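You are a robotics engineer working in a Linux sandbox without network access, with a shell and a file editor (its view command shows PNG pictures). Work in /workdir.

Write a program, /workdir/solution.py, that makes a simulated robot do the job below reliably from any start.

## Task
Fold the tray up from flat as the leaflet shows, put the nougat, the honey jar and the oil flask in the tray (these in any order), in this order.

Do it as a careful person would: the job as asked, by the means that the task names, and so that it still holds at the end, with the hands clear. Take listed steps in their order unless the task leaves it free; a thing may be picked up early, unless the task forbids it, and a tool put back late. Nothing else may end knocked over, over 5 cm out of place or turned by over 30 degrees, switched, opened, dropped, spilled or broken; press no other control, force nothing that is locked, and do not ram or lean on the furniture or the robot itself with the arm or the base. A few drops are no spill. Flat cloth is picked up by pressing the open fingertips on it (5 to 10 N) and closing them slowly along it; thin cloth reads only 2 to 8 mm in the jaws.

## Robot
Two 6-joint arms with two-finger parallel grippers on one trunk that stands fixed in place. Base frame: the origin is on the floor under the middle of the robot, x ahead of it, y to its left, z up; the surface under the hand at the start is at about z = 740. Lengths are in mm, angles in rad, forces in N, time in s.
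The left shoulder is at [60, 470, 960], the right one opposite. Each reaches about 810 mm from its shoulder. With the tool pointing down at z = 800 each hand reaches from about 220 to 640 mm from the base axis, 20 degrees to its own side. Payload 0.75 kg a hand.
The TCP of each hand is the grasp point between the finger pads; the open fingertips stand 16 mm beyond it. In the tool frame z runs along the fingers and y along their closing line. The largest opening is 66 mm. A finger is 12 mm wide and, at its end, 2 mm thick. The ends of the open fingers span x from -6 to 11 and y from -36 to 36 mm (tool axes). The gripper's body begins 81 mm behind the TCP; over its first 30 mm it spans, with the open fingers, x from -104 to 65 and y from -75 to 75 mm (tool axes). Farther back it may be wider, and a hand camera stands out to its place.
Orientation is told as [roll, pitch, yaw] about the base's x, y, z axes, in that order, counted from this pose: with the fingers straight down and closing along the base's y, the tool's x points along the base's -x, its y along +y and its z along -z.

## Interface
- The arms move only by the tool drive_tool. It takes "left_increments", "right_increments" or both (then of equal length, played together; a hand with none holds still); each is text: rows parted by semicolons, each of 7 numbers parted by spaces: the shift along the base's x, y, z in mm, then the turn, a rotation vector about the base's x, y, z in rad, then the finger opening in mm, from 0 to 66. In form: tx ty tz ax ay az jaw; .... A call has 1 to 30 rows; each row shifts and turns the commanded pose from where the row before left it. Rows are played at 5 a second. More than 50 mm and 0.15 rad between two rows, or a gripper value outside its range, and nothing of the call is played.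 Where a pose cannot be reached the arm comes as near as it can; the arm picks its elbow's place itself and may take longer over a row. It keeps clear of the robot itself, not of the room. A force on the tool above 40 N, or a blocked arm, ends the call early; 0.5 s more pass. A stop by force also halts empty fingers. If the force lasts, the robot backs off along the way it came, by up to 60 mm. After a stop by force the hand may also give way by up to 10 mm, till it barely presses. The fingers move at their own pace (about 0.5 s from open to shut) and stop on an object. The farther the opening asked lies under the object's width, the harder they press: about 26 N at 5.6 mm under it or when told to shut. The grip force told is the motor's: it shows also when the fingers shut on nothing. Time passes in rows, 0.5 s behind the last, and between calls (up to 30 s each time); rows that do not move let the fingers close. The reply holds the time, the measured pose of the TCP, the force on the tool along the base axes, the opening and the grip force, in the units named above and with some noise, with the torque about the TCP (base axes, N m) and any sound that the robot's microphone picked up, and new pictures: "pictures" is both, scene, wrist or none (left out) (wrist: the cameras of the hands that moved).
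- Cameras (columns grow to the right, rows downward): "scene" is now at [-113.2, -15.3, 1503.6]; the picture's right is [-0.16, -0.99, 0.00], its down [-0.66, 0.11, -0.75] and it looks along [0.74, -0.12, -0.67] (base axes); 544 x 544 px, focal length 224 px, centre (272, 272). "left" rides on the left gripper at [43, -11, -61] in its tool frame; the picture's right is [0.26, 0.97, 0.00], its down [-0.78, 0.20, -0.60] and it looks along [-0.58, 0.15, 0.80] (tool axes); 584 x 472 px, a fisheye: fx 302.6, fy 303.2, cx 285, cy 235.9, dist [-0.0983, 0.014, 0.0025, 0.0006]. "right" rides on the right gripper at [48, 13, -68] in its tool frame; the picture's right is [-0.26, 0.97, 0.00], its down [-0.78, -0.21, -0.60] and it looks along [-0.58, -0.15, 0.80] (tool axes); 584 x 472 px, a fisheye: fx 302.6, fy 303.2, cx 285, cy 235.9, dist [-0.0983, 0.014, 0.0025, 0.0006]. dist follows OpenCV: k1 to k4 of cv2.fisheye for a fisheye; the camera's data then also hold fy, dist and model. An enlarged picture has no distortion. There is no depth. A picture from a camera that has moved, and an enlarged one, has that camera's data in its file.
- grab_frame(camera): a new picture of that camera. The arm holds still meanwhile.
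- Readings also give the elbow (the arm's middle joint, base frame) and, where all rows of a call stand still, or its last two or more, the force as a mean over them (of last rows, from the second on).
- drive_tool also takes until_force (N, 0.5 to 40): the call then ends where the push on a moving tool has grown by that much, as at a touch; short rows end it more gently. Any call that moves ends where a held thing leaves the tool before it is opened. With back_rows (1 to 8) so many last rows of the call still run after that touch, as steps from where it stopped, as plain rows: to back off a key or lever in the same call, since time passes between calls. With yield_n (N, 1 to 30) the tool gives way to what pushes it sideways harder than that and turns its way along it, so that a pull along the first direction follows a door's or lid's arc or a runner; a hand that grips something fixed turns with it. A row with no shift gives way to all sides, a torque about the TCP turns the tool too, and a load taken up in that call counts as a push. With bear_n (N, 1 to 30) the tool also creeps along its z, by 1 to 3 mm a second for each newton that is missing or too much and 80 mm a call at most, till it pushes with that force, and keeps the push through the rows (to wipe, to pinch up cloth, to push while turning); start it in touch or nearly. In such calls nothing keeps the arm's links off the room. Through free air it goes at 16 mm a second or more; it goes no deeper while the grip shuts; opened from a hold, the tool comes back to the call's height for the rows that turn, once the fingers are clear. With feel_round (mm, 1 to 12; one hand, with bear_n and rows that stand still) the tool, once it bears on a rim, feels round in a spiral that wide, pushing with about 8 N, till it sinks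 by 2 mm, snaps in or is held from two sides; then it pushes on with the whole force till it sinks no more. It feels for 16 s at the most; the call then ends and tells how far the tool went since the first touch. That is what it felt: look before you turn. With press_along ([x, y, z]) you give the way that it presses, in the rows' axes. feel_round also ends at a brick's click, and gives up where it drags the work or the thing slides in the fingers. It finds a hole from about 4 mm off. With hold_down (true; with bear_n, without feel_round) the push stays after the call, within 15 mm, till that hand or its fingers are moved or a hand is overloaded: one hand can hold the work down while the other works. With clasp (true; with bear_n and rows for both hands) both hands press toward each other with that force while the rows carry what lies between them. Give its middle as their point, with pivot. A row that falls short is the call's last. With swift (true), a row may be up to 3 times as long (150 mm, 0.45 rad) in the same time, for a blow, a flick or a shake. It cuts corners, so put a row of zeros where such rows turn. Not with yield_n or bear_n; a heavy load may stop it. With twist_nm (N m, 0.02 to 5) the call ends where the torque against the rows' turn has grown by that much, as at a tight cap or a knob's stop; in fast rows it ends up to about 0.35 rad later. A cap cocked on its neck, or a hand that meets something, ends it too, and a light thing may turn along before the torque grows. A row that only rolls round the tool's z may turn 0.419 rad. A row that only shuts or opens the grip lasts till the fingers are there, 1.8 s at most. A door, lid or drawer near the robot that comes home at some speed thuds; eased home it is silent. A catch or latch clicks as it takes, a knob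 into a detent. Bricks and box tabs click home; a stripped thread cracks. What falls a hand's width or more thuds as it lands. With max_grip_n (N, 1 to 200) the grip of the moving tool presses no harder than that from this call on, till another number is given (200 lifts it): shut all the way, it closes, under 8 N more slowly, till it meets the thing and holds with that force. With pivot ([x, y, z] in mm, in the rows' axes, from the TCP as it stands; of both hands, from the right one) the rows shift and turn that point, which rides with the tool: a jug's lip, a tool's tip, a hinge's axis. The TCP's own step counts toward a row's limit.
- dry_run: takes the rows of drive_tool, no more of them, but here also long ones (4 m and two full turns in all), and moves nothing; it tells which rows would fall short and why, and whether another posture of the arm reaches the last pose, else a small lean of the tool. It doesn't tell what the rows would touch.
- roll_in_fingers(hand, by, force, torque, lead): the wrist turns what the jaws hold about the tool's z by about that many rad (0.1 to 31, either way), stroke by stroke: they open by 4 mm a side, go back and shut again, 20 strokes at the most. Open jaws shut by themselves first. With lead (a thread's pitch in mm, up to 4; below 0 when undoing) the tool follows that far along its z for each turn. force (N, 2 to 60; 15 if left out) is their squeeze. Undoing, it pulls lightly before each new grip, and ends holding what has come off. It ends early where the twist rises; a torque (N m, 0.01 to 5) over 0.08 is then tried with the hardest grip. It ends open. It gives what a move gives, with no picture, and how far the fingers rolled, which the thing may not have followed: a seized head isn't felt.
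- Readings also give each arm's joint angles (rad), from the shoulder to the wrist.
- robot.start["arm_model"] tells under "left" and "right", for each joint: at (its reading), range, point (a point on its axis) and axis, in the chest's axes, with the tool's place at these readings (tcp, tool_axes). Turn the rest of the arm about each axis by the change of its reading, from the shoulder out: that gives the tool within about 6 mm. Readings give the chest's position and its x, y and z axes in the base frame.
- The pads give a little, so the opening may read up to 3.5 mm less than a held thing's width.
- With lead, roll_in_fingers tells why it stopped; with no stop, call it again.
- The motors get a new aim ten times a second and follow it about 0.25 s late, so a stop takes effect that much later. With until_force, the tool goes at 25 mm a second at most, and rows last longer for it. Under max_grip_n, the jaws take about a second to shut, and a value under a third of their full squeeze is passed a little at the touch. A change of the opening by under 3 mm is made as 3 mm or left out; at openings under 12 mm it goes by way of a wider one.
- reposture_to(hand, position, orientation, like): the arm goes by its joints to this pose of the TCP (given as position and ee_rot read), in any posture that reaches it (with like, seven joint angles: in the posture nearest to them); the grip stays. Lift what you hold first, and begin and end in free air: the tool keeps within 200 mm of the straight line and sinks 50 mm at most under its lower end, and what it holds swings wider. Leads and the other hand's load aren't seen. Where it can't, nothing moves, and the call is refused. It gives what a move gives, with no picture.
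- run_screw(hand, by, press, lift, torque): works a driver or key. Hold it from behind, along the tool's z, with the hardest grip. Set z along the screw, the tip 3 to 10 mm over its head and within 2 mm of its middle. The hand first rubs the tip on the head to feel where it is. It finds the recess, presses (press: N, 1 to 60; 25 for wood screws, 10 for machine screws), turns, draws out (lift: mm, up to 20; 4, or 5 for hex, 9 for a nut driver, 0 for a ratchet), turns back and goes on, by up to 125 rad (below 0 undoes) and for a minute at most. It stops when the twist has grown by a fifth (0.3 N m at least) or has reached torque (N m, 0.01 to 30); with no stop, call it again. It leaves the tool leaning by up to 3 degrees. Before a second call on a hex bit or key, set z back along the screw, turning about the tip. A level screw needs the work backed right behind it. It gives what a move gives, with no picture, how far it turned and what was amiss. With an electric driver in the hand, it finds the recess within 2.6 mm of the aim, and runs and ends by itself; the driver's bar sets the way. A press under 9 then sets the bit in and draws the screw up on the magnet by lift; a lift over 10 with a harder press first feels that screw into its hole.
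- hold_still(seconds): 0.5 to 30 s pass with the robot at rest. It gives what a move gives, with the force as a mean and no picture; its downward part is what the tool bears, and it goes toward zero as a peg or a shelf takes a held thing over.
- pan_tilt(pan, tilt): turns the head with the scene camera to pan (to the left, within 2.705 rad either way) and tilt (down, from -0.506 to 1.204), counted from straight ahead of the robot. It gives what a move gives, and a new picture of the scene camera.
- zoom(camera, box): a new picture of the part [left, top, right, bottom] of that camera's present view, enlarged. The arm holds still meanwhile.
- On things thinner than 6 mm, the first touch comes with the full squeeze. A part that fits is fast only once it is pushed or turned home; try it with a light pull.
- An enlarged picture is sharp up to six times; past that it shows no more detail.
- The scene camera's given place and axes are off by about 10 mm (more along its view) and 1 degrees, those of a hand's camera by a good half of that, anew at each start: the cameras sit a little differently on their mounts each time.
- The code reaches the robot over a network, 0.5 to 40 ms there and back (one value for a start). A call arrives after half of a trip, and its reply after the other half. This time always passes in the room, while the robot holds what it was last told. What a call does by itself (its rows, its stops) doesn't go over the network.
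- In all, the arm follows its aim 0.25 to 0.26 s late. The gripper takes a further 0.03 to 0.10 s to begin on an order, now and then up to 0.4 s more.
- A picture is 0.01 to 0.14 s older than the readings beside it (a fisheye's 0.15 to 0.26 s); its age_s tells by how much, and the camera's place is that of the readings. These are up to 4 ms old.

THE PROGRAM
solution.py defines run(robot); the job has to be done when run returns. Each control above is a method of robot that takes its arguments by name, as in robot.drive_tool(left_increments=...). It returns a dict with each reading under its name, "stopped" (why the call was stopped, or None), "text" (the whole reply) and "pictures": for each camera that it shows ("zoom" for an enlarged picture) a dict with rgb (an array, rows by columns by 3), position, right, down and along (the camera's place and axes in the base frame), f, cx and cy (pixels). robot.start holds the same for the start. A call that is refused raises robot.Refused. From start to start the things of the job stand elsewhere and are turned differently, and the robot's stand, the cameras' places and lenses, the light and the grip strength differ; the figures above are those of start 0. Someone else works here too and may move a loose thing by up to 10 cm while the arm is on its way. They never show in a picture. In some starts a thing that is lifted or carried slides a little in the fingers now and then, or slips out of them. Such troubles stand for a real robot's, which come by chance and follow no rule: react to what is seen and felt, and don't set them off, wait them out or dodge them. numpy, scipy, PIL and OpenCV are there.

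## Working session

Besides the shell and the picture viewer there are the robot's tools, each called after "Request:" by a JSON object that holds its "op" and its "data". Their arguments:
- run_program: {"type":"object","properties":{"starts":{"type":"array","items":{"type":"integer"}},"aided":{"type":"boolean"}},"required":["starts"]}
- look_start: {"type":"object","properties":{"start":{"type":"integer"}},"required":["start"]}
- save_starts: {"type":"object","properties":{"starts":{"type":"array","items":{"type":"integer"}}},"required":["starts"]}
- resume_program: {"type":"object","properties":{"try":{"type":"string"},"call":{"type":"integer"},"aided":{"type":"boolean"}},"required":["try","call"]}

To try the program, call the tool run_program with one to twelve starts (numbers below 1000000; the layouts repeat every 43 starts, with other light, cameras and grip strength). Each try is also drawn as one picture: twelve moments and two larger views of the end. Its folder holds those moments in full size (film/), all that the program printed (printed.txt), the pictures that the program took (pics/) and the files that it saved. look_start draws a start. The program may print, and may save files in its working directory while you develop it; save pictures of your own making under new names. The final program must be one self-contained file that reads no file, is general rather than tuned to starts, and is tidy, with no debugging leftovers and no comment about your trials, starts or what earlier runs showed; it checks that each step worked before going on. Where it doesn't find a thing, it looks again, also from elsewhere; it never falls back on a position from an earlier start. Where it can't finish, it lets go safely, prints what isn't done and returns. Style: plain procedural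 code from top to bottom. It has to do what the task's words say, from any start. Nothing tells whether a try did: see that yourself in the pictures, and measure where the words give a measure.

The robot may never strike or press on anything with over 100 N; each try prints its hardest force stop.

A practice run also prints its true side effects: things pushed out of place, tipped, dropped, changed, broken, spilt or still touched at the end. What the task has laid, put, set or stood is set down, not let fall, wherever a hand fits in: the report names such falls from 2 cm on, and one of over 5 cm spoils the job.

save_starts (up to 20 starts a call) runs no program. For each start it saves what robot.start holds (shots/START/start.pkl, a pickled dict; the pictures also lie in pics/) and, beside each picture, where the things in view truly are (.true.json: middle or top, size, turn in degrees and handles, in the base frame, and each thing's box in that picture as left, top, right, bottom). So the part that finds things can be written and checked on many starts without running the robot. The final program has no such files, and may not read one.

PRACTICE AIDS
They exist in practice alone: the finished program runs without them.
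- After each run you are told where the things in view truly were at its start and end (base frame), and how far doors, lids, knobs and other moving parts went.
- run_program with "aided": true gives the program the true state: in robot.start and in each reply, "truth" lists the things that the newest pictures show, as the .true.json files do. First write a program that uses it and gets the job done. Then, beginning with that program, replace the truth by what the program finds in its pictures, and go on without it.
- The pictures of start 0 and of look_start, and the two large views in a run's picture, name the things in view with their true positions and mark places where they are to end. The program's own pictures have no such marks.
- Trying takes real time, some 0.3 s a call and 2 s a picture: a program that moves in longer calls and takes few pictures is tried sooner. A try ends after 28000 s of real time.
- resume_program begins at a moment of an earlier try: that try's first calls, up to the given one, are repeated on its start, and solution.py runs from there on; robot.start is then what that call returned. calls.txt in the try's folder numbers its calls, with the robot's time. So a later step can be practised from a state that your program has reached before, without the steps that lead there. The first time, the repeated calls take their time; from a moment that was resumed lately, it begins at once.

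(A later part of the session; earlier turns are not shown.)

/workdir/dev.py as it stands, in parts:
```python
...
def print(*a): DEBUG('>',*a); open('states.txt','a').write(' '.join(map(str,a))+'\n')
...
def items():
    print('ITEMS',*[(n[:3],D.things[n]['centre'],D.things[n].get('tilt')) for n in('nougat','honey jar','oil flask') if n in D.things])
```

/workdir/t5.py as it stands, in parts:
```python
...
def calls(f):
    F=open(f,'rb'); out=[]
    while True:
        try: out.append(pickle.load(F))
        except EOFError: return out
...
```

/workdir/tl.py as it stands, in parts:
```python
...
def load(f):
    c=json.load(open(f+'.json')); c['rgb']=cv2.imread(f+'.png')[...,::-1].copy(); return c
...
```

```bash
cd /workdir && cat dev.py exp.py && cat src/e_items.py src/d_survey.py
```

```text
import pickle,base64,inspect
np.set_printoptions(precision=1,suppress=True,linewidth=200)
AN=['N','F','LN','LF','RN','RF','Lo','Lt','Li','Ro','Rt','Ri']
L,R=LEFT,RIGHT
def DEBUG(*a): open('log.txt','a').write(str(S.robot.n)+' '+' '.join(map(str,a))+'\n')
_print=print
def print(*a): DEBUG('>',*a); open('states.txt','a').write(' '.join(map(str,a))+'\n')
class Counter:
    def __init__(s,r): s._r=r; s.n=0; s.start=r.start; s.Refused=r.Refused
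    def __getattr__(s,k):
        f=getattr(s._r,k)
        def g(**a):
            out=f(**a); s.n+=1
            pickle.dump((s.n,k,a,{x:y for x,y in out.items() if x not in('pictures','truth')}),open('calls.pkl','ab'))
            if out.get('truth'): note(out['truth'])
            for line in out['text'].split('\n'):
                if any(w in line.lower() for w in('click','sound','thud','crack','short','heard')): print('  #',s.n,line[:150])
            if out.get('stopped'): print('  #',s.n,out['stopped'][11:85])
            return out
        return g
D=SimpleNamespace(ang=np.zeros(12),tray=None,things={})
def note(truth):
    T={t['name']:t for t in truth}; D.things.update(T)
    if 'tray' in T:
        t=T['tray']; yaw=np.radians(t['yaw']); yaw+=np.pi*(np.sin(yaw)<0); D.tray=np.array([*t['centre'][:2],yaw]); D.tilt=(t['tilt'],t['centre'][2])
    if D.tray is None: return
    for n,t in T.items():
        if 'now' not in t or not n.startswith('tray'): continue
        p=spin([0,0,D.tray[2]]).T@(np.array(t['pivot'])-[*D.tray[:2],740]); e=1 if p[0]>0 else -1; s=1 if p[1]>0 else -1
        D.ang[EAR[e,s] if 'ear' in n else END[e] if 'outer' in n else END[e]+1 if 'top' in n else END[e]+2 if 'inner' in n else WALL[s]]=t['now']
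def begin(robot):
    S.robot=Counter(robot); S.reply=robot.start
    if 'SAVED' in globals():
        d=pickle.loads(base64.b64decode(SAVED)); S.robot.n=d.pop('n'); vars(D).update(d.pop('D')); S.carrying=False; [vars(i).update(at=a[0],turn=a[1]) for i,a in zip(ITEMS,d.pop('items',[]))]; vars(S).update(d); [vars(o).setdefault('trim',np.zeros(3)) for o in S.order.values()]; return
    S.clicks=0; S.head=robot.start['pictures']['scene']; start_arms(); start_estimate(); D.scene={k:v for k,v in robot.start['pictures']['scene'].items() if k!='rgb'}
    if robot.start.get('truth'): note(robot.start['truth'])
def save(name):
    wait(); d={k:v for k,v in vars(S).items() if k not in('robot','reply')}; d['n']=S.robot.n; d['D']=vars(D); d['items']=[(getattr(i,'at',None),getattr(i,'turn',0)) for i in ITEMS]
    pickle.dump(d,open(name+'.pkl','wb')); print('CHECKPOINT',name,S.robot.n)
def close(P=(0,0,30),s=75):
    o,T=tray_frame(); u,v=project(D.scene,o+T@np.array(P,float),*stated_camera(D.scene)); S.robot.zoom(camera='scene',box=[int(u-s),int(v-s),int(u+s),int(v+s)])
def angles(a): return ' '.join(f"{n}={x:.0f}" for n,x in zip(AN,a) if abs(x)>1.5)
def changed():
    old=getattr(D,'shown',np.zeros(12)); k=abs(D.ang-old)>.8; D.shown=np.where(k,D.ang,old)
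    return ' '.join(f"{n}={x:.0f}" for n,x,c in zip(AN,D.ang,k) if c)
def state(tag,h=None,pt=TIP,P=(0,0,30),s=75):
    close(P,s); o,T=tray_frame()
    x='' if h is None else f"tip {np.round(where(h,pt)[0]).astype(int)} F {np.round(T.T@S.reply[h+'_wrist_force']).astype(int)} w {width(h)}"
    print(tag,f"#{S.robot.n} t{S.reply['t']:.0f}",x,changed(),D.tray is not None and f"| tray {D.tray[0]:.0f} {D.tray[1]:.0f} {np.degrees(D.tray[2]):.0f} {D.tilt if D.tilt[0] else ''}")
def true_angles(doubt=1): assume(ANGLES,D.ang,doubt)
_drive=drive
def drive(ways,points,step,frame=None,**options):
    want={h:joint_path(h,g,points[h],step,frame) for h,g in ways.items()}
    ok=_drive(ways,points,step,frame,**options); f=lambda a,d=1:' '.join(f'{x:.{d}f}' for x in a); T=(frame or tray_frame())[1]
    fr=[x for x in inspect.stack() if x.function not in('drive','work','travel','travel_both','arrive','press','bear')][0]
    for h,path in want.items():
        q,jaw,F=path[-1]; P,A=pose_at(h,q,points[h],frame); p,a=where(h,points[h],frame); lim=S.arm[h].limits
        bad=[k for k in range(6) if any(x[0][k]<lim[k,0] or x[0][k]>lim[k,1] for x in path)]
        if bad: print('  LIMIT',S.robot.n,fr.function,h,bad)
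        open('log.txt','a').write(f"{S.robot.n} {fr.function} {h[0]} n{len(path)} aim {f(P,0)} err {f(p-P)} rot {f(np.degrees(spin_of(a@A.T)))} F {f(T.T@F,0)} {f(T.T@S.order[h].trim,0) if F.any() else ''}| {f(T.T@S.reply[h+'_wrist_force'],0)} jaw {jaw:.0f} {width(h)} {S.reply[h+'_gripper_force']:.0f} {'' if ok else 'STOP'}\n")
    return ok
def handzoom(h,pt,s=50):
    m=S.mount[h]; c=dict(f=302.6,fy=303.2,cx=285,cy=235.9,model='fisheye',dist=[-0.0983,0.014,0.0025,0.0006])
    u,v=project(c,pt,m[0]+S.x[MOUNT[h]][:3],m[1]); S.robot.zoom(camera=h,box=[int(u-s),int(v-s),int(u+s),int(v+s)])
def items():
    print('ITEMS',*[(n[:3],D.things[n]['centre'],D.things[n].get('tilt')) for n in('nougat','honey jar','oil flask') if n in D.things])
STAGES=[('cal',lambda:(stand_by(*HANDS),find_blank(),learn_mounts(),calibrate(HIGH_LOOKS))),
 ('parked',lambda:(clear_bench(),items())),
 ('slid',lambda:(bring_to_bench(),state('slid'),calibrate(LOW_LOOKS[1:]))),
 ('near',lambda:fold_wall(1,156)),('walls',lambda:fold_wall(-1,130)),
 ('ears',lambda:[fold_ears(h) for h in HANDS]),
 ('left',lambda:(clear_bench(),close_end(LEFT))),('folded',lambda:close_end(RIGHT)),
 ('filled',lambda:(fill_tray(),items()))]
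def run(robot):
    begin(robot); names=[n for n,_ in STAGES]; done=[]
    try:
        for name,f in STAGES[names.index(S.stage)+1 if hasattr(S,'stage') else 0:]:
            f(); S.stage=name; save(name); done.append(f'{name} {S.robot.n}')
            if name==LAST: break
    except Trouble as t: print('TROUBLE',t); _print('TROUBLE',t)
    _print(', '.join(done),'| clicks',S.clicks,'|',angles(D.ang))
LAST='filled'


# ---------------------------------------------------------------- finding the three things

# Each colour's ranges of log(green / red), log(blue / green) and log(red), all less those of the table's wood.
COLOURS = {"wood": ((-0.15, 0.14), (-0.25, 0.25), (-9, 9)), "light": ((0.1, 9), (-0.1, 9), (0.1, 9)),
           "dark": ((0.2, 9), (0.15, 9), (-9, -0.2)), "gold": ((0, 0.15), (-9, -0.27), (-9, 9)),
           "amber": ((-0.22, 0), (-9, -0.3), (-9, 9)), "green": ((0.16, 9), (-9, -0.05), (-9, 0.3)),
           "red": ((-9, -0.25), (0.1, 9), (-9, 9))}


def rounds(*rings):
    """Points on level circles, each given by its radius and height."""
    return np.array([about(2, turn) @ [radius, 0, z] for radius, z in rings for turn in range(0, 360, 15)])


def oblongs(*rings):
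    """The corners of level rectangles, each given by its half length, half width and height."""
    return np.array([(a * x, b * y, z) for x, y, z in rings for a in (1, -1) for b in (1, -1)], float)


NOUGAT = SimpleNamespace(
    name="nougat", height=32, radius=34, width=46, hold=9, grip=4.5, margin=55, berth=195, side=1, slot=63,
    turns=range(0, 180, 4), lying=False, waist=None,
    parts=((("red",), [oblongs((10.5, 5.5, 31)) + [0, y, 0] for y in (16.5, -16.5)]),
           (("light", "red"), [oblongs((25, 19, 0), (29, 18, 5), (24, 23, 5), (29, 18, 27), (24, 23, 27),
                                               (25, 19, 32))])))
JAR = SimpleNamespace(
    name="honey jar", height=65, radius=26, width=52, hold=30, grip=25, margin=80, berth=235, side=1, slot=-9,
    turns=[0], lying=False, waist=43,
    parts=((("gold",), [rounds((25, 65), (25, 56))]), (("gold", "amber"), [rounds((26, 2), (26, 50), (25, 65))])))
FLASK = SimpleNamespace(
    name="oil flask", height=127, radius=20, width=39, hold=46, grip=25, margin=115, berth=300, side=-1, slot=-72,
    turns=[0], lying=False, waist=56,
    parts=((("green",), [rounds((19.5, 2), (19.5, 78), (9, 104))]), (("dark",), [rounds((10, 112), (10, 127))])))
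ITEMS = (NOUGAT, JAR, FLASK)


def shows(picture, *colours):
    """Where a picture shows one of these colours."""
    if "hues" not in picture:
        red, green, blue = np.log(cv2.GaussianBlur(picture["rgb"].astype(np.float32), (0, 0), 1) + 6).transpose(2, 0, 1)
        hues, wood = np.dstack([green - red, blue - green, red]), card_or_wood(picture["rgb"]) < 0
        picture["hues"] = hues - (np.median(hues[wood], 0) if wood.any() else 0)
    return np.any([cv2.inRange(picture["hues"], *zip(*COLOURS[colour])) for colour in colours], 0)


def shape_of(item, lying):
    """An item's parts and the turns to try; a toppled one has its top toward x and its waist over the origin."""
    if not lying:
        return item.parts, item.turns
    return [(colours, [(hull - [0, 0, item.waist]) @ about(1, 90).T + [0, 0, item.radius] for hull in hulls])
            for colours, hulls in item.parts], range(0, 360, 6)


def match(picture, item, lying, near, cell):
    """The best fit of an item's coloured parts within 20 cells of a place: its score up to 1, its place and its turn."""
    lens, half, size = camera_pose(picture)[0] - [*near, TABLE_Z], int(90 / cell), 2 * int(90 / cell) + 1
    grid = near + cell * np.dstack(np.mgrid[-half - 20:half + 21, -half - 20:half + 21])
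    parts, turns = shape_of(item, lying)
    scores = np.zeros((len(turns), 41, 41))
    for colours, hulls in parts:
        height = np.mean([hull[:, 2].mean() for hull in hulls])
        seen = map_of(picture, shows(picture, *colours), height, grid)
        for score, turn in zip(scores, turns):
            inside = np.zeros((size, size), np.float32)
            for hull in hulls:
                rays = hull @ about(2, turn).T - lens
                cells = (lens + rays * (height - lens[2]) / np.minimum(rays[:, 2:], -1))[:, 1::-1] / cell + half
                cv2.fillConvexPoly(inside, cv2.convexHull(np.round(cells * 8).astype(np.int32)), 1, shift=3)
            ring = cv2.dilate(inside, np.ones((2 * int(5 / cell) + 1,) * 2)) - inside
            score += cv2.matchTemplate(seen, inside / (inside.sum() + 1) - ring / (ring.sum() + 1), cv2.TM_CCORR)
    scores = cv2.GaussianBlur(scores.transpose(1, 2, 0).copy(), (0, 0), 1).reshape(41, 41, -1) / len(parts)
    row, column, turn = np.unravel_index(scores.argmax(), scores.shape)
    return SimpleNamespace(score=scores.max(), lying=lying, turn=turns[turn], at=near + cell * (np.array([row, column]) - 20))


def spot(picture, item, allowed):
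    """Look for an item, upright or toppled, over the allowed cells; notes its place and tells whether it is there."""
    fits = [SimpleNamespace(score=0, lying=False)]
    for lying in (False, True) if item.waist else (False,):
        colours, hulls = shape_of(item, lying)[0][0]
        blobs = cv2.GaussianBlur(map_of(picture, shows(picture, *colours), hulls[0][:, 2].mean()), (0, 0), 4) * allowed
        for _ in range(3):
            near = MAP.reshape(-1, 2)[blobs.argmax()]
            if blobs.max() > 0.03:
                fits.append(match(picture, item, lying, near, 2))
            blobs[np.linalg.norm(MAP - near, axis=2) < 45] = 0
    best = max(fits, key=lambda fit: fit.score * (0.72 if fit.lying else 1))
    if best.score > 0.15 and picture["camera"] in HANDS:
        best = match(picture, item, best.lying, best.at, 1)
    DEBUG('spot', item.name, picture['camera'], {k: np.round(v * 1.0, 2).tolist() for k, v in vars(best).items()}, [round(float(max([0] + [f.score for f in fits[1:] if f.lying == l])), 2) for l in (0, 1)])
    if best.score > 0.22:
        item.at, item.turn, item.lying = best.at, best.turn, best.lying
    return best.score > 0.22


def map_room(pictures):
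    """For each cell, how far it lies from the table's edges and from the large things that stand on it."""
    bare = np.any([map_of(picture, shows(picture, "wood")) > 0.5 for picture in pictures], 0)
    u, v = np.abs(in_tray(MAP)).transpose(2, 0, 1)
    bare = (bare | (u < 245) & (v < 135) | (MAP[..., 0] < 330)).astype(np.uint8)
    bare = cv2.morphologyEx(cv2.medianBlur(bare, 5), cv2.MORPH_CLOSE, cv2.getStructuringElement(cv2.MORPH_ELLIPSE, (23, 23)))
    return CELL * (cv2.distanceTransform(bare, cv2.DIST_L2, 5) - cv2.distanceTransform(1 - bare, cv2.DIST_L2, 5))


def survey():
    """Find the three things with the head camera; for those it misses, look again from the hands."""
    stand_by(*HANDS)
    follow_tray()
    pictures = [enlarged((230, 760), ys) for ys in ((-60, 640), (-640, 60))]
    S.room = map_room(pictures)
    table = (abs(MAP[..., 0] - 490) < 300) & (abs(MAP[..., 1]) < 640) & (S.room > -40)
    missing = [item for item in ITEMS if not any(spot(picture, item, table) for picture in pictures[::item.side])]
    for x, y in ((380, 300), (380, 80), (500, 300), (330, 450)):
        for hand in HANDS:
            if missing:
                travel(hand, [goal([x, y * SIDE[hand], 230], pointing(-30 * SIDE[hand], 15))], frame=TABLE)
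                picture = photograph(hand)
                missing = [item for item in missing if not spot(picture, item, table)]
                stand_by(hand)
    if missing:
        raise Trouble("the %s is not to be seen" % missing[0].name)


# ---------------------------------------------------------------- surveying the table

CELL = 4.0
MAP_CORNER = np.array([100.0, -760.0])
MAP = np.dstack(np.mgrid[0:190, 0:381]) * CELL + MAP_CORNER
DECK_SHADOW = 245
BENCH = np.array([388.0, 0.0, np.pi / 2])
HIGH_LOOKS = ((150, 40, 160, 20, 90), (200, 0, 170, 0, 45), (150, 0, 160, 25, 0))
LOW_LOOKS = ((220, -60, 120, 0, 90), (200, 0, 90, 30, 0), (110, 0, 100, 25, 0), (90, 60, 110, 22, 90),
             (90, -60, 110, 22, 90))


def map_of(picture, image, height=0, cells=MAP):
    """What a picture's image shows at a height over each cell of the table."""
    points = np.dstack([cells, np.full(cells.shape[:2], TABLE_Z + height)])
    return sample(np.asarray(image, np.float32), project(picture, points, *camera_pose(picture)))


def on_map(image, points):
    return sample(image, ((np.atleast_2d(points)[:, :2] - MAP_CORNER) / CELL)[None, :, ::-1])[0]


def stand_by(*hands):
    """Take these hands up, out of the head camera's view of the table."""
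    travel_both({hand: [goal(np.r_[aimed(hand, frame=TABLE)[0][:2], max(200, aimed(hand, frame=TABLE)[0][2])]),
                        goal([330, 240 * SIDE[hand], 400], DOWN, OPEN)] for hand in hands}, TIPS, 35, TABLE)


def enlarged(xs, ys):
    """A head camera's picture of this part of the table."""
    corners = [(x, y, TABLE_Z + z) for x in xs for y in ys for z in (0, 130)]
    pixels = np.clip(project(S.head, corners, *stated_camera(S.head)), 0, S.head["rgb"].shape[1::-1])
    reply = S.robot.zoom(camera="scene", box=[int(value) for value in (*pixels.min(0), *pixels.max(0))])
    return balanced(reply["pictures"]["zoom"], "scene")


def tray_shadow(picture, place, shape):
    """The cells that the tray would hide from a camera, on a map of this shape with the tray's place in its middle."""
    (origin, turn), lens = tray_frame(place), camera_pose(picture)[0]
    mask = np.zeros(shape, np.uint8)
    for (outline, *_), fold, shift in zip(PANELS, *panel_frames(S.x[ANGLES])):
        rays = (np.c_[outline, np.full(len(outline), CARD)] @ fold.T + shift) @ turn.T + origin - lens
        cells = (lens + rays * (TABLE_Z - lens[2]) / rays[:, 2:] - origin)[:, :2] / CELL + np.array(shape) // 2
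        cv2.fillPoly(mask, [np.round(cells[:, ::-1] * 8).astype(np.int32)], 1, shift=3)
    return mask


def search_tray(picture, near, reach, yaws):
    """Find the tray, in its present shape, as pale card with wood all round; tells how well it fits, from -1 to 1."""
    signs = map_of(picture, card_or_wood(picture["rgb"])) * (MAP[..., 0] > DECK_SHADOW)
    allowed, fits = np.linalg.norm(MAP - near, axis=2) < reach, []
    for yaw in yaws:
        inside = tray_shadow(picture, [*near, yaw], (141, 141))
        ring = cv2.dilate(inside, np.ones((11, 11))) - inside
        kernel = (inside / inside.sum() - ring / ring.sum()) / 2
        score = np.where(allowed, cv2.filter2D(signs, -1, kernel, borderType=cv2.BORDER_CONSTANT), -1)
        fits.append((score.max(), *MAP.reshape(-1, 2)[score.argmax()], yaw))
    DEBUG('search', picture['camera'], np.round(max(fits), 2))
    return max(fits)[0], np.array(max(fits)[1:])


def find_blank():
    for xs, ys in (((200, 720), (-400, 400)), ((150, 800), (-700, 700))):
        picture = enlarged(xs, ys)
        fit, place = search_tray(picture, BENCH[:2], 350, np.radians(np.arange(0, 180, 3)))
        if fit > 0.35:
            assume(TRAY, place, [40, 40, 0.08])
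            if len(learn_from(picture, place)) >= 20:
                learn_cast(picture)
                return
        listen(S.robot.pan_tilt(pan=0, tilt=0.95))
        S.head = S.reply["pictures"]["scene"]
    raise Trouble("the flat tray is not to be seen")


def follow_tray():
    """See with the head camera whether the tray still lies where it was left."""
    x, y, yaw = S.x[TRAY]
    picture = enlarged((x - 150, x + 150), (y - 330, y + 330))
    fit, place = search_tray(picture, S.x[TRAY][:2], 130, yaw + np.radians(np.arange(-30, 31, 2)))
    if fit > 0.35 and (abs(place - S.x[TRAY]) > [10, 10, 0.07]).any():
        assume(TRAY, place, [10, 10, 0.05])
        learn_from(picture, place)


def look_for_tray(picture):
    """Learn from a picture in which the tray may lie some way from where it is expected."""
    fit, place = search_tray(picture, S.x[TRAY][:2], 70, S.x[TRAY][2] + np.radians(np.arange(-10, 11, 2)))
    return learn_from(picture, place)


def learn_mounts():
    for hand, side in SIDE.items():
        for along in (120, 90, 60):
            travel(hand, [within_reach(hand, [along * side, 0, 160], leaning([side, 0], 15, -60 * side))])
            picture = photograph(hand)
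            if learn_mount(picture):
                break
        else:
            raise Trouble("a hand camera does not show its fingertips against the card")
        look_for_tray(picture)
        learn_cast(picture)
        stand_by(hand)


def calibrate(poses):
    """Look at the flat blank from several postures, which shows each arm's joint offsets."""
    for u, v, z, lean, yaw in poses:
        travel_both({hand: [within_reach(hand, [u * side, v, z], leaning([side, 0], lean, -yaw * side))]
                     for hand, side in SIDE.items()}, TIPS)
        for hand in HANDS:
            look(hand)
```

```bash
cd /workdir && cat runs/077_start23/states.txt; grep -E "spot|plan|STOP" runs/077_start23/log.txt | cut -c1-330
```

```text
took g4.1 #724 t943 tip [482 -16   9] F [ 0 -1  0] w 45.9  | tray 385 -4 90 
set True #743 t967 tip [62  0  5] F [-1  1  7] w 46.0  | tray 385 -4 90 
took g22.8 #765 t996 tip [ 492 -181   31] F [ 0 -3  0] w 51.1  | tray 385 -4 90 
set True #784 t1021 tip [-11  -2  30] F [-1 -3 10] w 51.1  | tray 385 -4 90 
took g23.0 #801 t1047 tip [-481   58   45] F [0 3 0] w 38.2  | tray 385 -4 90 
  # 804 row 5 (right hand): the force on the tool passed its limit at 40 N (the re
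set False #805 t1050 tip [-450   51   70] F [0 0 0] w 41.4  | tray 385 -4 90 
took g22.9 #822 t1074 tip [-449   50   47] F [-2 -1  0] w 37.9  | tray 385 -4 90 
set True #839 t1096 tip [-72  -1  56] F [-2  2 10] w 37.8  | tray 385 -4 90 
ITEMS ('nou', [387.0, 60.0, 759.0], 0) ('hon', [389.0, -14.0, 775.0], 0) ('oil', [388.0, -77.0, 806.0], 0)
CHECKPOINT filled 846
711 spot nougat scene {'score': 0.59, 'lying': 0.0, 'turn': 16.0, 'at': [392.0, 476.0]} [0.59, 0.0]
711 spot honey jar scene {'score': 0.52, 'lying': 0.0, 'turn': 0.0, 'at': [556.0, 490.0]} [0.52, 0.51]
711 spot oil flask scene {'score': 0.68, 'lying': 0.0, 'turn': 0.0, 'at': [332.0, -488.0]} [0.68, 0.67]
716 spot nougat left {'score': 0.79, 'lying': 0.0, 'turn': 16.0, 'at': [394.0, 477.0]} [0.68, 0.0]
716 plan nougat namespace(hand='left', grip=array([0, 0, 9]), yaw=16, lean=15, place=array([384.6,  57.1,  12. ]), last_yaw=np.float64(-89.35671767102144), last_lean=15)
749 spot nougat scene {'score': 0.36, 'lying': 0.0, 'turn': 88.0, 'at': [386.0, 58.0]} [0.36, 0.0]
749 spot honey jar scene {'score': 0.51, 'lying': 0.0, 'turn': 0.0, 'at': [556.0, 490.0]} [0.51, 0.5]
749 spot oil flask scene {'score': 0.68, 'lying': 0.0, 'turn': 0.0, 'at': [332.0, -488.0]} [0.68, 0.66]
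753 spot honey jar left {'score': 0.78, 'lying': 0.0, 'turn': 0.0, 'at': [561.0, 488.0]} [0.73, 0.51]
757 spot honey jar left {'score': 0.8, 'lying': 0.0, 'turn': 0.0, 'at': [560.0, 487.0]} [0.75, 0.51]
757 plan honey jar namespace(hand='left', grip=array([ 0,  0, 30]), yaw=0, lean=15, place=array([385.4, -14.9,  33. ]), last_yaw=np.float64(-89.35671767102144), last_lean=15)
790 spot nougat scene {'score': 0.45, 'lying': 0.0, 'turn': 88.0, 'at': [386.0, 58.0]} [0.45, 0.0]
790 spot honey jar scene {'score': 0.59, 'lying': 0.0, 'turn': 0.0, 'at': [390.0, -16.0]} [0.59, 0.63]
790 spot oil flask scene {'score': 0.69, 'lying': 0.0, 'turn': 0.0, 'at': [332.0, -488.0]} [0.69, 0.68]
794 spot oil flask right {'score': 0.67, 'lying': 0.0, 'turn': 0.0, 'at': [333.0, -488.0]} [0.6, 0.36]
794 plan oil flask namespace(hand='right', grip=array([ 0,  0, 46]), yaw=0, lean=15, place=array([386.1, -77.9,  49. ]), last_yaw=np.float64(90.64328232897856), last_lean=15)
804 swing r n20 aim 368 -219 70 err -28.6 -236.9 -0.2 rot 0.5 -0.1 -52.5 F 0 0 0 | 0 0 0 jaw 0 41.4 0 STOP
811 spot nougat scene {'score': 0.45, 'lying': 0.0, 'turn': 88.0, 'at': [386.0, 58.0]} [0.45, 0.0]
811 spot honey jar scene {'score': 0.6, 'lying': 0.0, 'turn': 0.0, 'at': [390.0, -16.0]} [0.6, 0.63]
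811 spot oil flask scene {'score': 0.7, 'lying': 0.0, 'turn': 0.0, 'at': [338.0, -456.0]} [0.7, 0.68]
815 spot oil flask right {'score': 0.69, 'lying': 0.0, 'turn': 0.0, 'at': [338.0, -456.0]} [0.63, 0.36]
815 plan oil flask namespace(hand='right', grip=array([ 0,  0, 46]), yaw=0, lean=15, place=array([386.1, -77.9,  49. ]), last_yaw=np.float64(90.64328232897856), last_lean=15)
845 spot nougat scene {'score': 0.46, 'lying': 0.0, 'turn': 88.0, 'at': [386.0, 58.0]} [0.46, 0.0]
845 spot honey jar scene {'score': 0.61, 'lying': 0.0, 'turn': 0.0, 'at': [390.0, -16.0]} [0.61, 0.64]
845 spot oil flask scene {'score': 0.68, 'lying': 0.0, 'turn': 0.0, 'at': [388.0, -80.0]} [0.68, 0.66]
```

View /workdir/runs/077_start23/film.png

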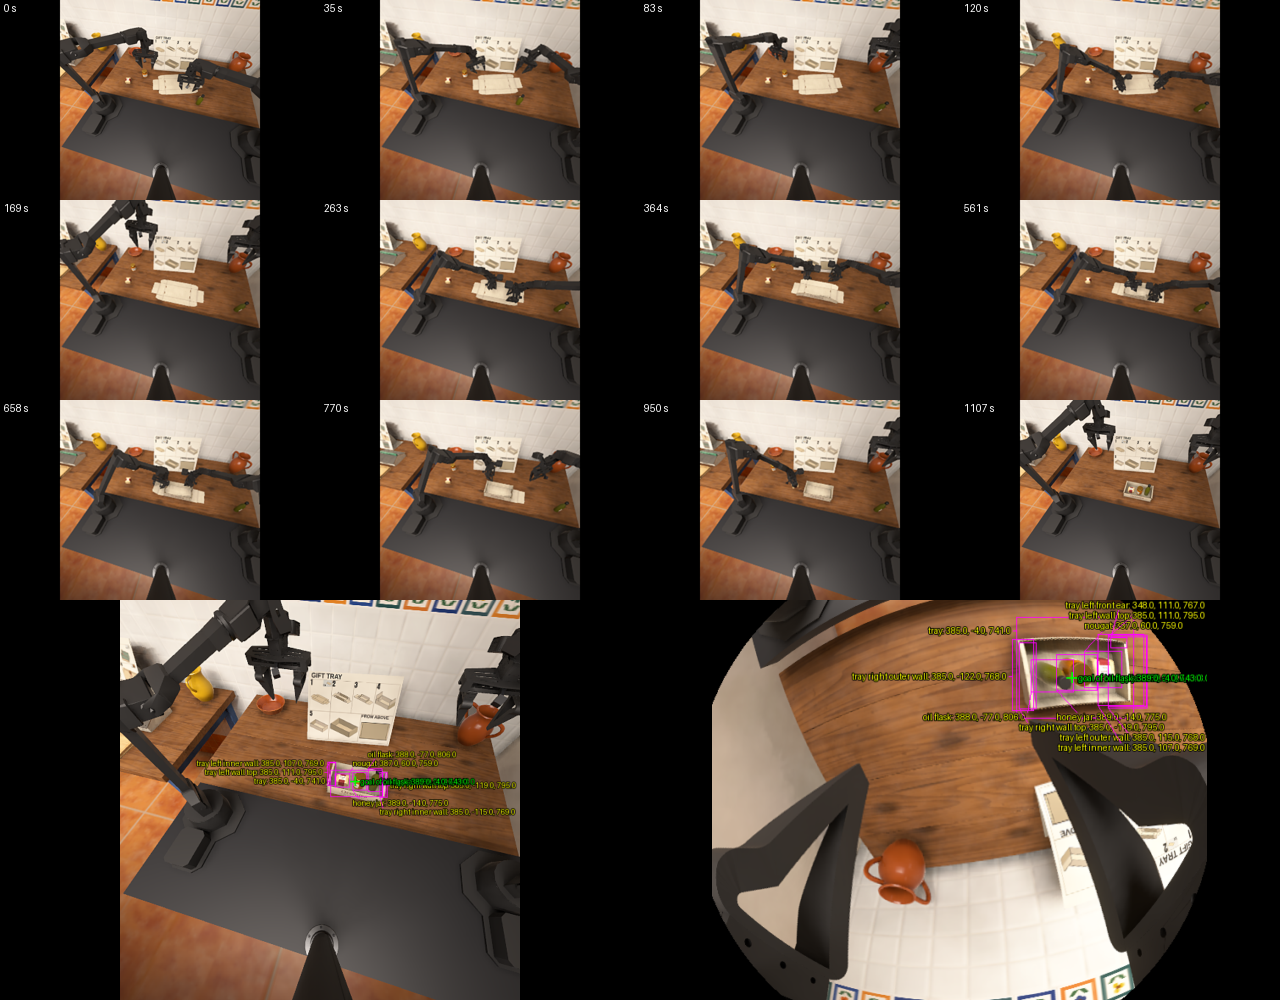

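```bash
cd /workdir && python3 -c "
import pickle
f=open('runs/077_start23/calls.pkl','rb')
while 1:
    try: n,k,a,o=pickle.load(f)
    except EOFError: break
    if 802<=n<=806: print(n,k,{x:(y[:200] if isinstance(y,str) else y) for x,y in a.items()}); print(o['text'][:900]); print()
"; cat src/c_arms.py
```

```text
802 drive_tool {'right_increments': '3.15341 0.00192 11.72051 0.00185 -0.01655 0.00278 0.00000; -0.18919 -0.13579 6.35236 -0.00086 -0.00074 0.00209 0.00000; -0.13475 0.17390 6.36841 0.00067 -0.00104 0.00237 0.00000; -0.13804 0.17409 6.36'}
t: 1048.4
left_position: [339.6, 238.9, 1174.3]
left_ee_rot: [0.058, -0.042, -0.007]
left_wrist_force: [1.9, -2.0, 1.0]
left_ft_torque: [-0.02, -0.01, 0.0]
left_width: 66.0
left_gripper_force: 0.0
left_joint angles: [0.73, 0.101, 0.0, 1.054, -0.077, 1.993, 0.691]
left_elbow: [127.0, 410.1, 1252.0]
right_position: [330.7, -488.9, 827.5]
right_ee_rot: [0.023, -0.258, -0.042]
right_wrist_force: [0.3, -0.5, -6.5]
right_ft_torque: [0.04, -0.15, -0.05]
right_width: 38.2
right_gripper_force: 22.9
right_joint angles: [-0.096, -0.052, 0.0, 2.562, 0.099, 0.377, -0.147]
right_elbow: [103.1, -474.1, 1262.8]
right joints allow a turn about the tool's z of: [3.142, -2.793]
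chest position: [0.1, -0.1, 959.9]
chest axes: [[1.0, 0.0, 0.0], [0.0, 1.0, 0.0], [0.0, 0.0, 1.0]]
head pan, tilt: [0.257, 1.065]

803 drive_tool {'right_increments': '0.94143 0.64823 -4.37173 0.00009 0.01002 -0.00163 0.00000'}
t: 1049.1
left_position: [339.6, 238.9, 1174.4]
left_ee_rot: [0.058, -0.042, -0.007]
left_wrist_force: [2.1, -1.8, -0.5]
left_ft_torque: [0.02, -0.03, 0.02]
left_width: 66.0
left_gripper_force: 0.0
left_joint angles: [0.73, 0.101, 0.0, 1.054, -0.077, 1.993, 0.691]
left_elbow: [127.0, 410.1, 1252.0]
right_position: [332.7, -489.0, 827.6]
right_ee_rot: [0.023, -0.262, -0.04]
right_wrist_force: [-3.6, -0.1, -0.4]
right_ft_torque: [-0.01, 0.13, 0.05]
right_width: 38.2
right_gripper_force: 22.8
right_joint angles: [-0.096, -0.049, 0.0, 2.559, 0.099, 0.374, -0.147]
right_elbow: [105.0, -474.0, 1262.8]
right joints allow a turn about the tool's z of: [3.142, -2.793]
chest position: [0.1, -0.1, 959.9]
chest axes: [[1.0, 0.0, 0.0], [0.0, 1.0, 0.0], [0.0, 0.0, 1.0]]
head pan, tilt: [0.257, 1.065]

804 drive_tool {'right_increments': '1.15372 13.98721 -0.16321 0.00241 0.00323 0.05225 0.00000; 1.75588 13.46218 -0.01740 0.00000 0.00004 0.05158 0.00000; 1.75581 13.45905 -0.02171 0.00004 0.00003 0.05160 0.00000; 1.75664 13.45633 -0.025'}
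t: 1050.5
left_position: [339.5, 238.9, 1174.5]
left_ee_rot: [0.058, -0.042, -0.007]
left_wrist_force: [0.7, -0.5, -1.1]
left_ft_torque: [0.06, -0.02, -0.02]
left_width: 66.0
left_gripper_force: 0.1
left_joint angles: [0.73, 0.101, 0.0, 1.054, -0.077, 1.993, 0.691]
left_elbow: [127.0, 409.9, 1253.1]
right_position: [339.1, -457.4, 827.3]
right_ee_rot: [0.03, -0.265, 0.073]
right_wrist_force: [0.2, 0.1, 0.2]
right_ft_torque: [-0.02, -0.03, 0.04]
right_width: 41.4
right_gripper_force: 0.1
right_joint angles: [0.012, -0.033, 0.0, 2.541, 0.127, 0.374, -0.178]
right_elbow: [110.0, -469.0, 1262.0]
right joints allow a turn about the tool's z of: [3.142, -2.793]
chest position: [0.1, -0.1, 959.9]
chest axes: [[1.0, 0.0, 0.0], [0.0, 1.0, 0.0], [0.0, 0.0, 1.0]]
head pan, tilt: [0.257, 1.065]
stops so far: 1, the hardest at 40 N
stopped in row 5 (right hand): the force on the tool passed its limit

805 zoom {'camera': 'scene', 'box': [245, 167, 395, 317]}
3.63 times; it has an f, cx and cy of its own

806 drive_tool {'right_increments': '0.00000 0.00000 0.00000 0.00000 0.00000 0.00000 55.00000; 0.00000 0.00000 0.00000 0.00000 0.00000 0.00000 55.00000; 0.00000 0.00000 0.00000 0.00000 0.00000 0.00000 55.00000; 0.00000 0.00000 0.00000 0.', 'max_grip_n': 200}
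t: 1051.9
left_position: [339.5, 238.9, 1174.5]
left_ee_rot: [0.058, -0.042, -0.007]
left_wrist_force: [0.3, -0.2, 0.0]
left_mean force: [-0.22, 0.24, -0.35]
left_ft_torque: [0.04, 0.01, 0.05]
left_width: 66.0
left_gripper_force: 0.1
left_joint angles: [0.73, 0.101, 0.0, 1.054, -0.077, 1.993, 0.691]
left_elbow: [127.0, 409.9, 1253.1]
right_position: [338.8, -457.9, 827.2]
right_ee_rot: [0.024, -0.264, 0.073]
right_wrist_force: [-0.3, -0.9, -0.3]
right_mean force: [0.24, -0.45, -0.33]
right_ft_torque: [0.03, -0.05, -0.01]
right_width: 55.4
right_gripper_force: 0.0
right_joint angles: [0.014, -0.033, 0.0, 2.541, 0.108, 0.375, -0.159]
right_elbow: [110.0, -469.0, 1262.0]
right joints allow a turn about the tool's z of: [3.142, -2.793]
chest position: [0.1, -0.1, 959.9]
chest axes: [[1.0, 0.0, 0.0], [0.0, 1.0, 0.0], [0.0, 0.0, 1.0]]
head pan, tilt: [0.257, 1.065]
stops so far: 1, the hardest



# ---------------------------------------------------------------- moving the arms

DEADBAND = np.array([2.2, 11.0, 6.8, 2.7, 3.2, 2.5]) / 1000
STIFFNESS = np.array([78, 275, 255, 65, 160, 40.0]) * 1000
NO_FORCE = np.zeros(3)
TIPS = {LEFT: TIP, RIGHT: TIP}


def start_arms():
    """An arm's order is the joint angles it is to reach, plus what it takes to beat friction and to press."""
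    S.carrying, S.clicks = None, 0
    S.arm = {hand: arm_model(hand) for hand in HANDS}
    S.order = {hand: SimpleNamespace(q=read_joints(hand), slack=np.zeros(6), load=np.zeros(6), extra=np.zeros(6),
                                     force=NO_FORCE, trim=NO_FORCE, jaw=OPEN) for hand in HANDS}


def settle(hand, free=False):
    """Take the place where the arm has come to rest for its aim."""
    order, q = S.order[hand], read_joints(hand)
    beyond = order.q + order.slack + order.load + order.extra - q
    order.q, order.slack, order.extra = q, np.clip(beyond, -DEADBAND, DEADBAND), np.zeros(6)
    order.load, order.force = (np.zeros(6), NO_FORCE) if free else (beyond - order.slack, order.force)


def insist(hand):
    """Keep up the push with which the arm has come to rest, so that its next move makes good what it fell short."""
    order, q = S.order[hand], read_joints(hand)
    order.q, order.extra = q, order.extra + order.q - q


def pose_at(hand, q, point=TIP, frame=None):
    origin, turn = frame or tray_frame()
    place, axes, _ = forward(hand, q + S.x[OFFSETS[hand]])
    return turn.T @ (place + axes @ point - origin), turn.T @ axes


def where(hand, point=TIP, frame=None):
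    return pose_at(hand, read_joints(hand), point, frame)


def aimed(hand, point=TIP, frame=None):
    return pose_at(hand, S.order[hand].q, point, frame)


def reaches(hand, at, axes, point=TIP, frame=None, bend=-2):
    """Whether the arm takes this pose with room to spare in all its joints, and its wrist bent by so much at least."""
    (origin, turn), arm = frame or tray_frame(), S.arm[hand]
    place = origin + turn @ (at - axes @ point)
    q = inverse(hand, place, turn @ axes, arm.at)
    margins = np.minimum(q - arm.limits[:, 0], arm.limits[:, 1] - q) - [0.3, 0.1, 0.1, 0.5, 0.2, 0.3]
    return np.linalg.norm(forward(hand, q)[0] - place) < 1 and margins.min() > 0 and q[2] > 0.6 and q[4] > bend


def within_reach(hand, at, axes):
    """A goal in the air over the tray, drawn toward the hand's shoulder as far as need be."""
    (origin, turn), at = tray_frame(), np.array(at, float)
    shoulder = turn.T @ (S.arm[hand].points[1] - origin)
    for _ in range(20):
        if reaches(hand, at, axes) and (origin + turn @ at)[0] < 520:
            break
        at += 15 * unit((shoulder - at) * [1, 1, 0])
    return goal(at, axes, OPEN)


def goal(at=None, axes=None, jaw=None, force=None, rows=1):
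    return SimpleNamespace(at=at, axes=axes, jaw=jaw, force=force, rows=rows)


def joint_path(hand, goals, point, step, frame):
    """For each row on the way through these goals: the joint angles, the opening and the force to press with."""
    origin, turn = frame or tray_frame()
    order, offsets, path = S.order[hand], S.x[OFFSETS[hand]], []
    (at, axes), jaw, force, q = aimed(hand, point, frame), order.jaw, turn.T @ order.force, order.q
    for target in goals:
        shift = np.zeros(3) if target.at is None else target.at - at
        twist = np.zeros(3) if target.axes is None else spin_of(target.axes @ axes.T)
        gain = np.zeros(3) if target.force is None else target.force - force
        jaw = jaw if target.jaw is None else float(np.clip(target.jaw, 0, OPEN))
        count = int(max(target.rows, np.ceil(np.linalg.norm(shift) / step), np.ceil(np.linalg.norm(twist) / 0.09)))
        for _ in range(count):
            at, axes, force = at + shift / count, spin(twist / count) @ axes, force + gain / count
            q = inverse(hand, origin + turn @ (at - axes @ point), turn @ axes, q + offsets) - offsets
            path.append((q, jaw, turn @ force))
    return path


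def increments(hand, path, point):
    order, rows = S.order[hand], []
    place, axes, _ = forward(hand, order.q + order.slack + order.load + order.extra)
    for q, jaw, force in path:
        _, tool, jacobian = forward(hand, q)
        order.slack = np.clip(order.slack + 12 * (q - order.q), -DEADBAND, DEADBAND)
        order.trim = order.trim * min(1, np.linalg.norm(force) / (np.linalg.norm(order.force) + 1e-6))
        push = force + order.trim
        order.load = jacobian.T @ np.r_[push, np.cross(tool @ point, push)] / STIFFNESS
        order.q, order.jaw, order.force = q, jaw, force
        order.extra = order.extra * (1 if np.linalg.norm(force) > 0.01 else 0.5)
        p, r, _ = forward(hand, q + order.slack + order.load + order.extra)
        rows.append(np.r_[p - place, spin_of(r @ axes.T), jaw])
        place, axes = p, r
    return np.array(rows)


def play(paths, points, options):
    """Send the hands along their paths; tells how many steps were played before a stop, which slackens both hands."""
    rows = {hand: increments(hand, path, points[hand]) for hand, path in paths.items()}
    parts = np.max([np.linalg.norm(r[:, :6].reshape(-1, 2, 3), axis=2) / [45, 0.14] for r in rows.values()], (0, 2))
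    parts = parts.astype(int) + 1
    rows = {hand: np.repeat(np.c_[r[:, :6] / parts[:, None], r[:, 6]], parts, 0) for hand, r in rows.items()}
    for first in range(0, parts.sum(), 30):
        texts = {hand + "_increments": "; ".join(" ".join("%.5f" % value for value in row) for row in r[first:first + 30])
                 for hand, r in rows.items()}
        listen(S.robot.drive_tool(**texts, **options))
        if S.reply["stopped"]:
            for hand, order in S.order.items():
                order.q, order.slack, order.load, order.extra = read_joints(hand), *np.zeros((3, 6))
                order.force = NO_FORCE if hand in paths else order.force
            row = re.search(r"row (\d+)", S.reply["stopped"])
            return np.searchsorted(np.cumsum(parts), first + (int(row[1]) if row else 1))
    return len(parts)


def drive(ways, points, step, frame=None, **options):
    """Play the hands' goals together, past a stop for card that leaves the jaws; tells whether nothing else stopped them."""
    paths = {hand: joint_path(hand, goals, points[hand], step, frame) for hand, goals in ways.items()}
    count, done = max(len(path) for path in paths.values()), 0
    for _ in range(4):
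        done += play({hand: (path + path[-1:] * count)[done:count] for hand, path in paths.items()}, points, options)
        S.stopped = S.reply["stopped"] or ""
        for hand in set(HANDS) - set(ways):
            if S.stopped and S.order[hand].force.any():
                play({hand: joint_path(hand, [goal(rows=2)], TIP, step, frame)}, TIPS, {})
        if S.carrying or "left the tool" not in S.stopped:
            break
    return not S.stopped


def listen(reply):
    S.reply = reply
    S.clicks += reply["text"].lower().count("click")


def wait(seconds=0.5):
    listen(S.robot.hold_still(seconds=seconds))


def work(hand, goals, point=TIP, step=6, frame=None, **options):
    """Move one hand that may be touching something."""
    return drive({hand: goals}, {hand: point}, step, frame, **options)


def travel(hand, goals, point=TIP, step=25, frame=None, **options):
    """Move one hand that ends in free air."""
    done = work(hand, goals, point, step, frame, **options)
    settle(hand, free=True)
    return done


def travel_both(ways, points, step=25, frame=None):
    done = drive(ways, points, step, frame)
    for hand in ways:
        settle(hand, free=True)
    return done


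def arrive(hand, at, axes, point=TIP, within=1.5, frame=None):
    """Bring a free hand to a pose in as many corrections as it takes."""
    for _ in range(4):
        travel(hand, [goal(at, axes)], point, 12, frame)
        if np.linalg.norm(where(hand, point, frame)[0] - at) < within or np.linalg.norm(felt(hand)) > 18:
            break


def feel(hand):
    """Trim the push of a hand that bears on the table by what it reads; tells whether it was about right."""
    order = S.order[hand]
    excess = felt(hand) + order.force
    sideways = excess[:2] * max(0, 1 - 6 / (np.linalg.norm(excess[:2]) + 1e-9))
    order.trim = np.clip(order.trim + np.clip(np.r_[0.5 * sideways, 0.8 * excess[2]], -7, 7), -25, 25)
    return abs(excess[2]) < 2.5 and np.linalg.norm(sideways) < 4


def bear(points, floor=-20):
    for _ in range(5):
        if all([feel(hand) for hand in points]) or any(where(hand)[0][2] < floor for hand in points):
            break
        drive({hand: [goal()] for hand in points}, points, 4)


def press(points, newtons, height=CARD):
    """Set the fingertips, which hover just above the card, down on it and bear on it."""
    drive({hand: [goal(np.r_[aimed(hand, point)[0][:2], height - 1], rows=2), goal(force=[0, 0, -0.3 * newtons])]
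           for hand, point in points.items()}, points, 4)
    for hand in points:
        settle(hand)
        S.order[hand].force, S.order[hand].trim = np.array([0, 0, -newtons]), np.array([0, 0, 0.7 * newtons])
    bear(points, height - 8 if height > CARD else -20)


def rise(hand, height, jaw=None, frame=None):
    settle(hand)
    at = aimed(hand, frame=frame)[0]
    travel(hand, [goal(force=NO_FORCE), goal(at + [0, 0, 6], rows=2),
                  goal(np.r_[at[:2], max(height, at[2] + 6)], jaw=jaw)], frame=frame)


def leaning(toward, degrees, yaw=0):
    """Tool axes in the tray's frame: closing along u, turned by yaw, its top leaning toward a direction."""
    return spin(np.cross([0, 0, 1], unit([*toward, 0])) * np.radians(degrees)) @ about(2, yaw - 90) @ DOWN


def pointing(yaw, lean):
    """Tool axes over the table whose fingers close level and slant from straight down toward a heading."""
    return about(2, yaw) @ about(1, -lean) @ DOWN


def fingertip(axes, toward, gap=OPEN):
    """The low corner of that fingertip which lies farther along a direction."""
    return CORNER + [0, np.sign(axes[:, 1] @ toward) * (gap / 2 + 0.5), 0]


def felt(hand):
    return np.array(S.reply[hand + "_wrist_force"])


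def width(hand):
    return S.reply[hand + "_width"]


def photograph(camera):
    wait()
    reply = S.robot.grab_frame(camera=camera)
    S.clicks += reply["text"].lower().count("click")
    picture = balanced(reply["pictures"][camera], camera)
    if camera in HANDS:
        picture["joints"] = read_joints(camera)
    return picture


def look(camera):
    return learn_from(photograph(camera))
```

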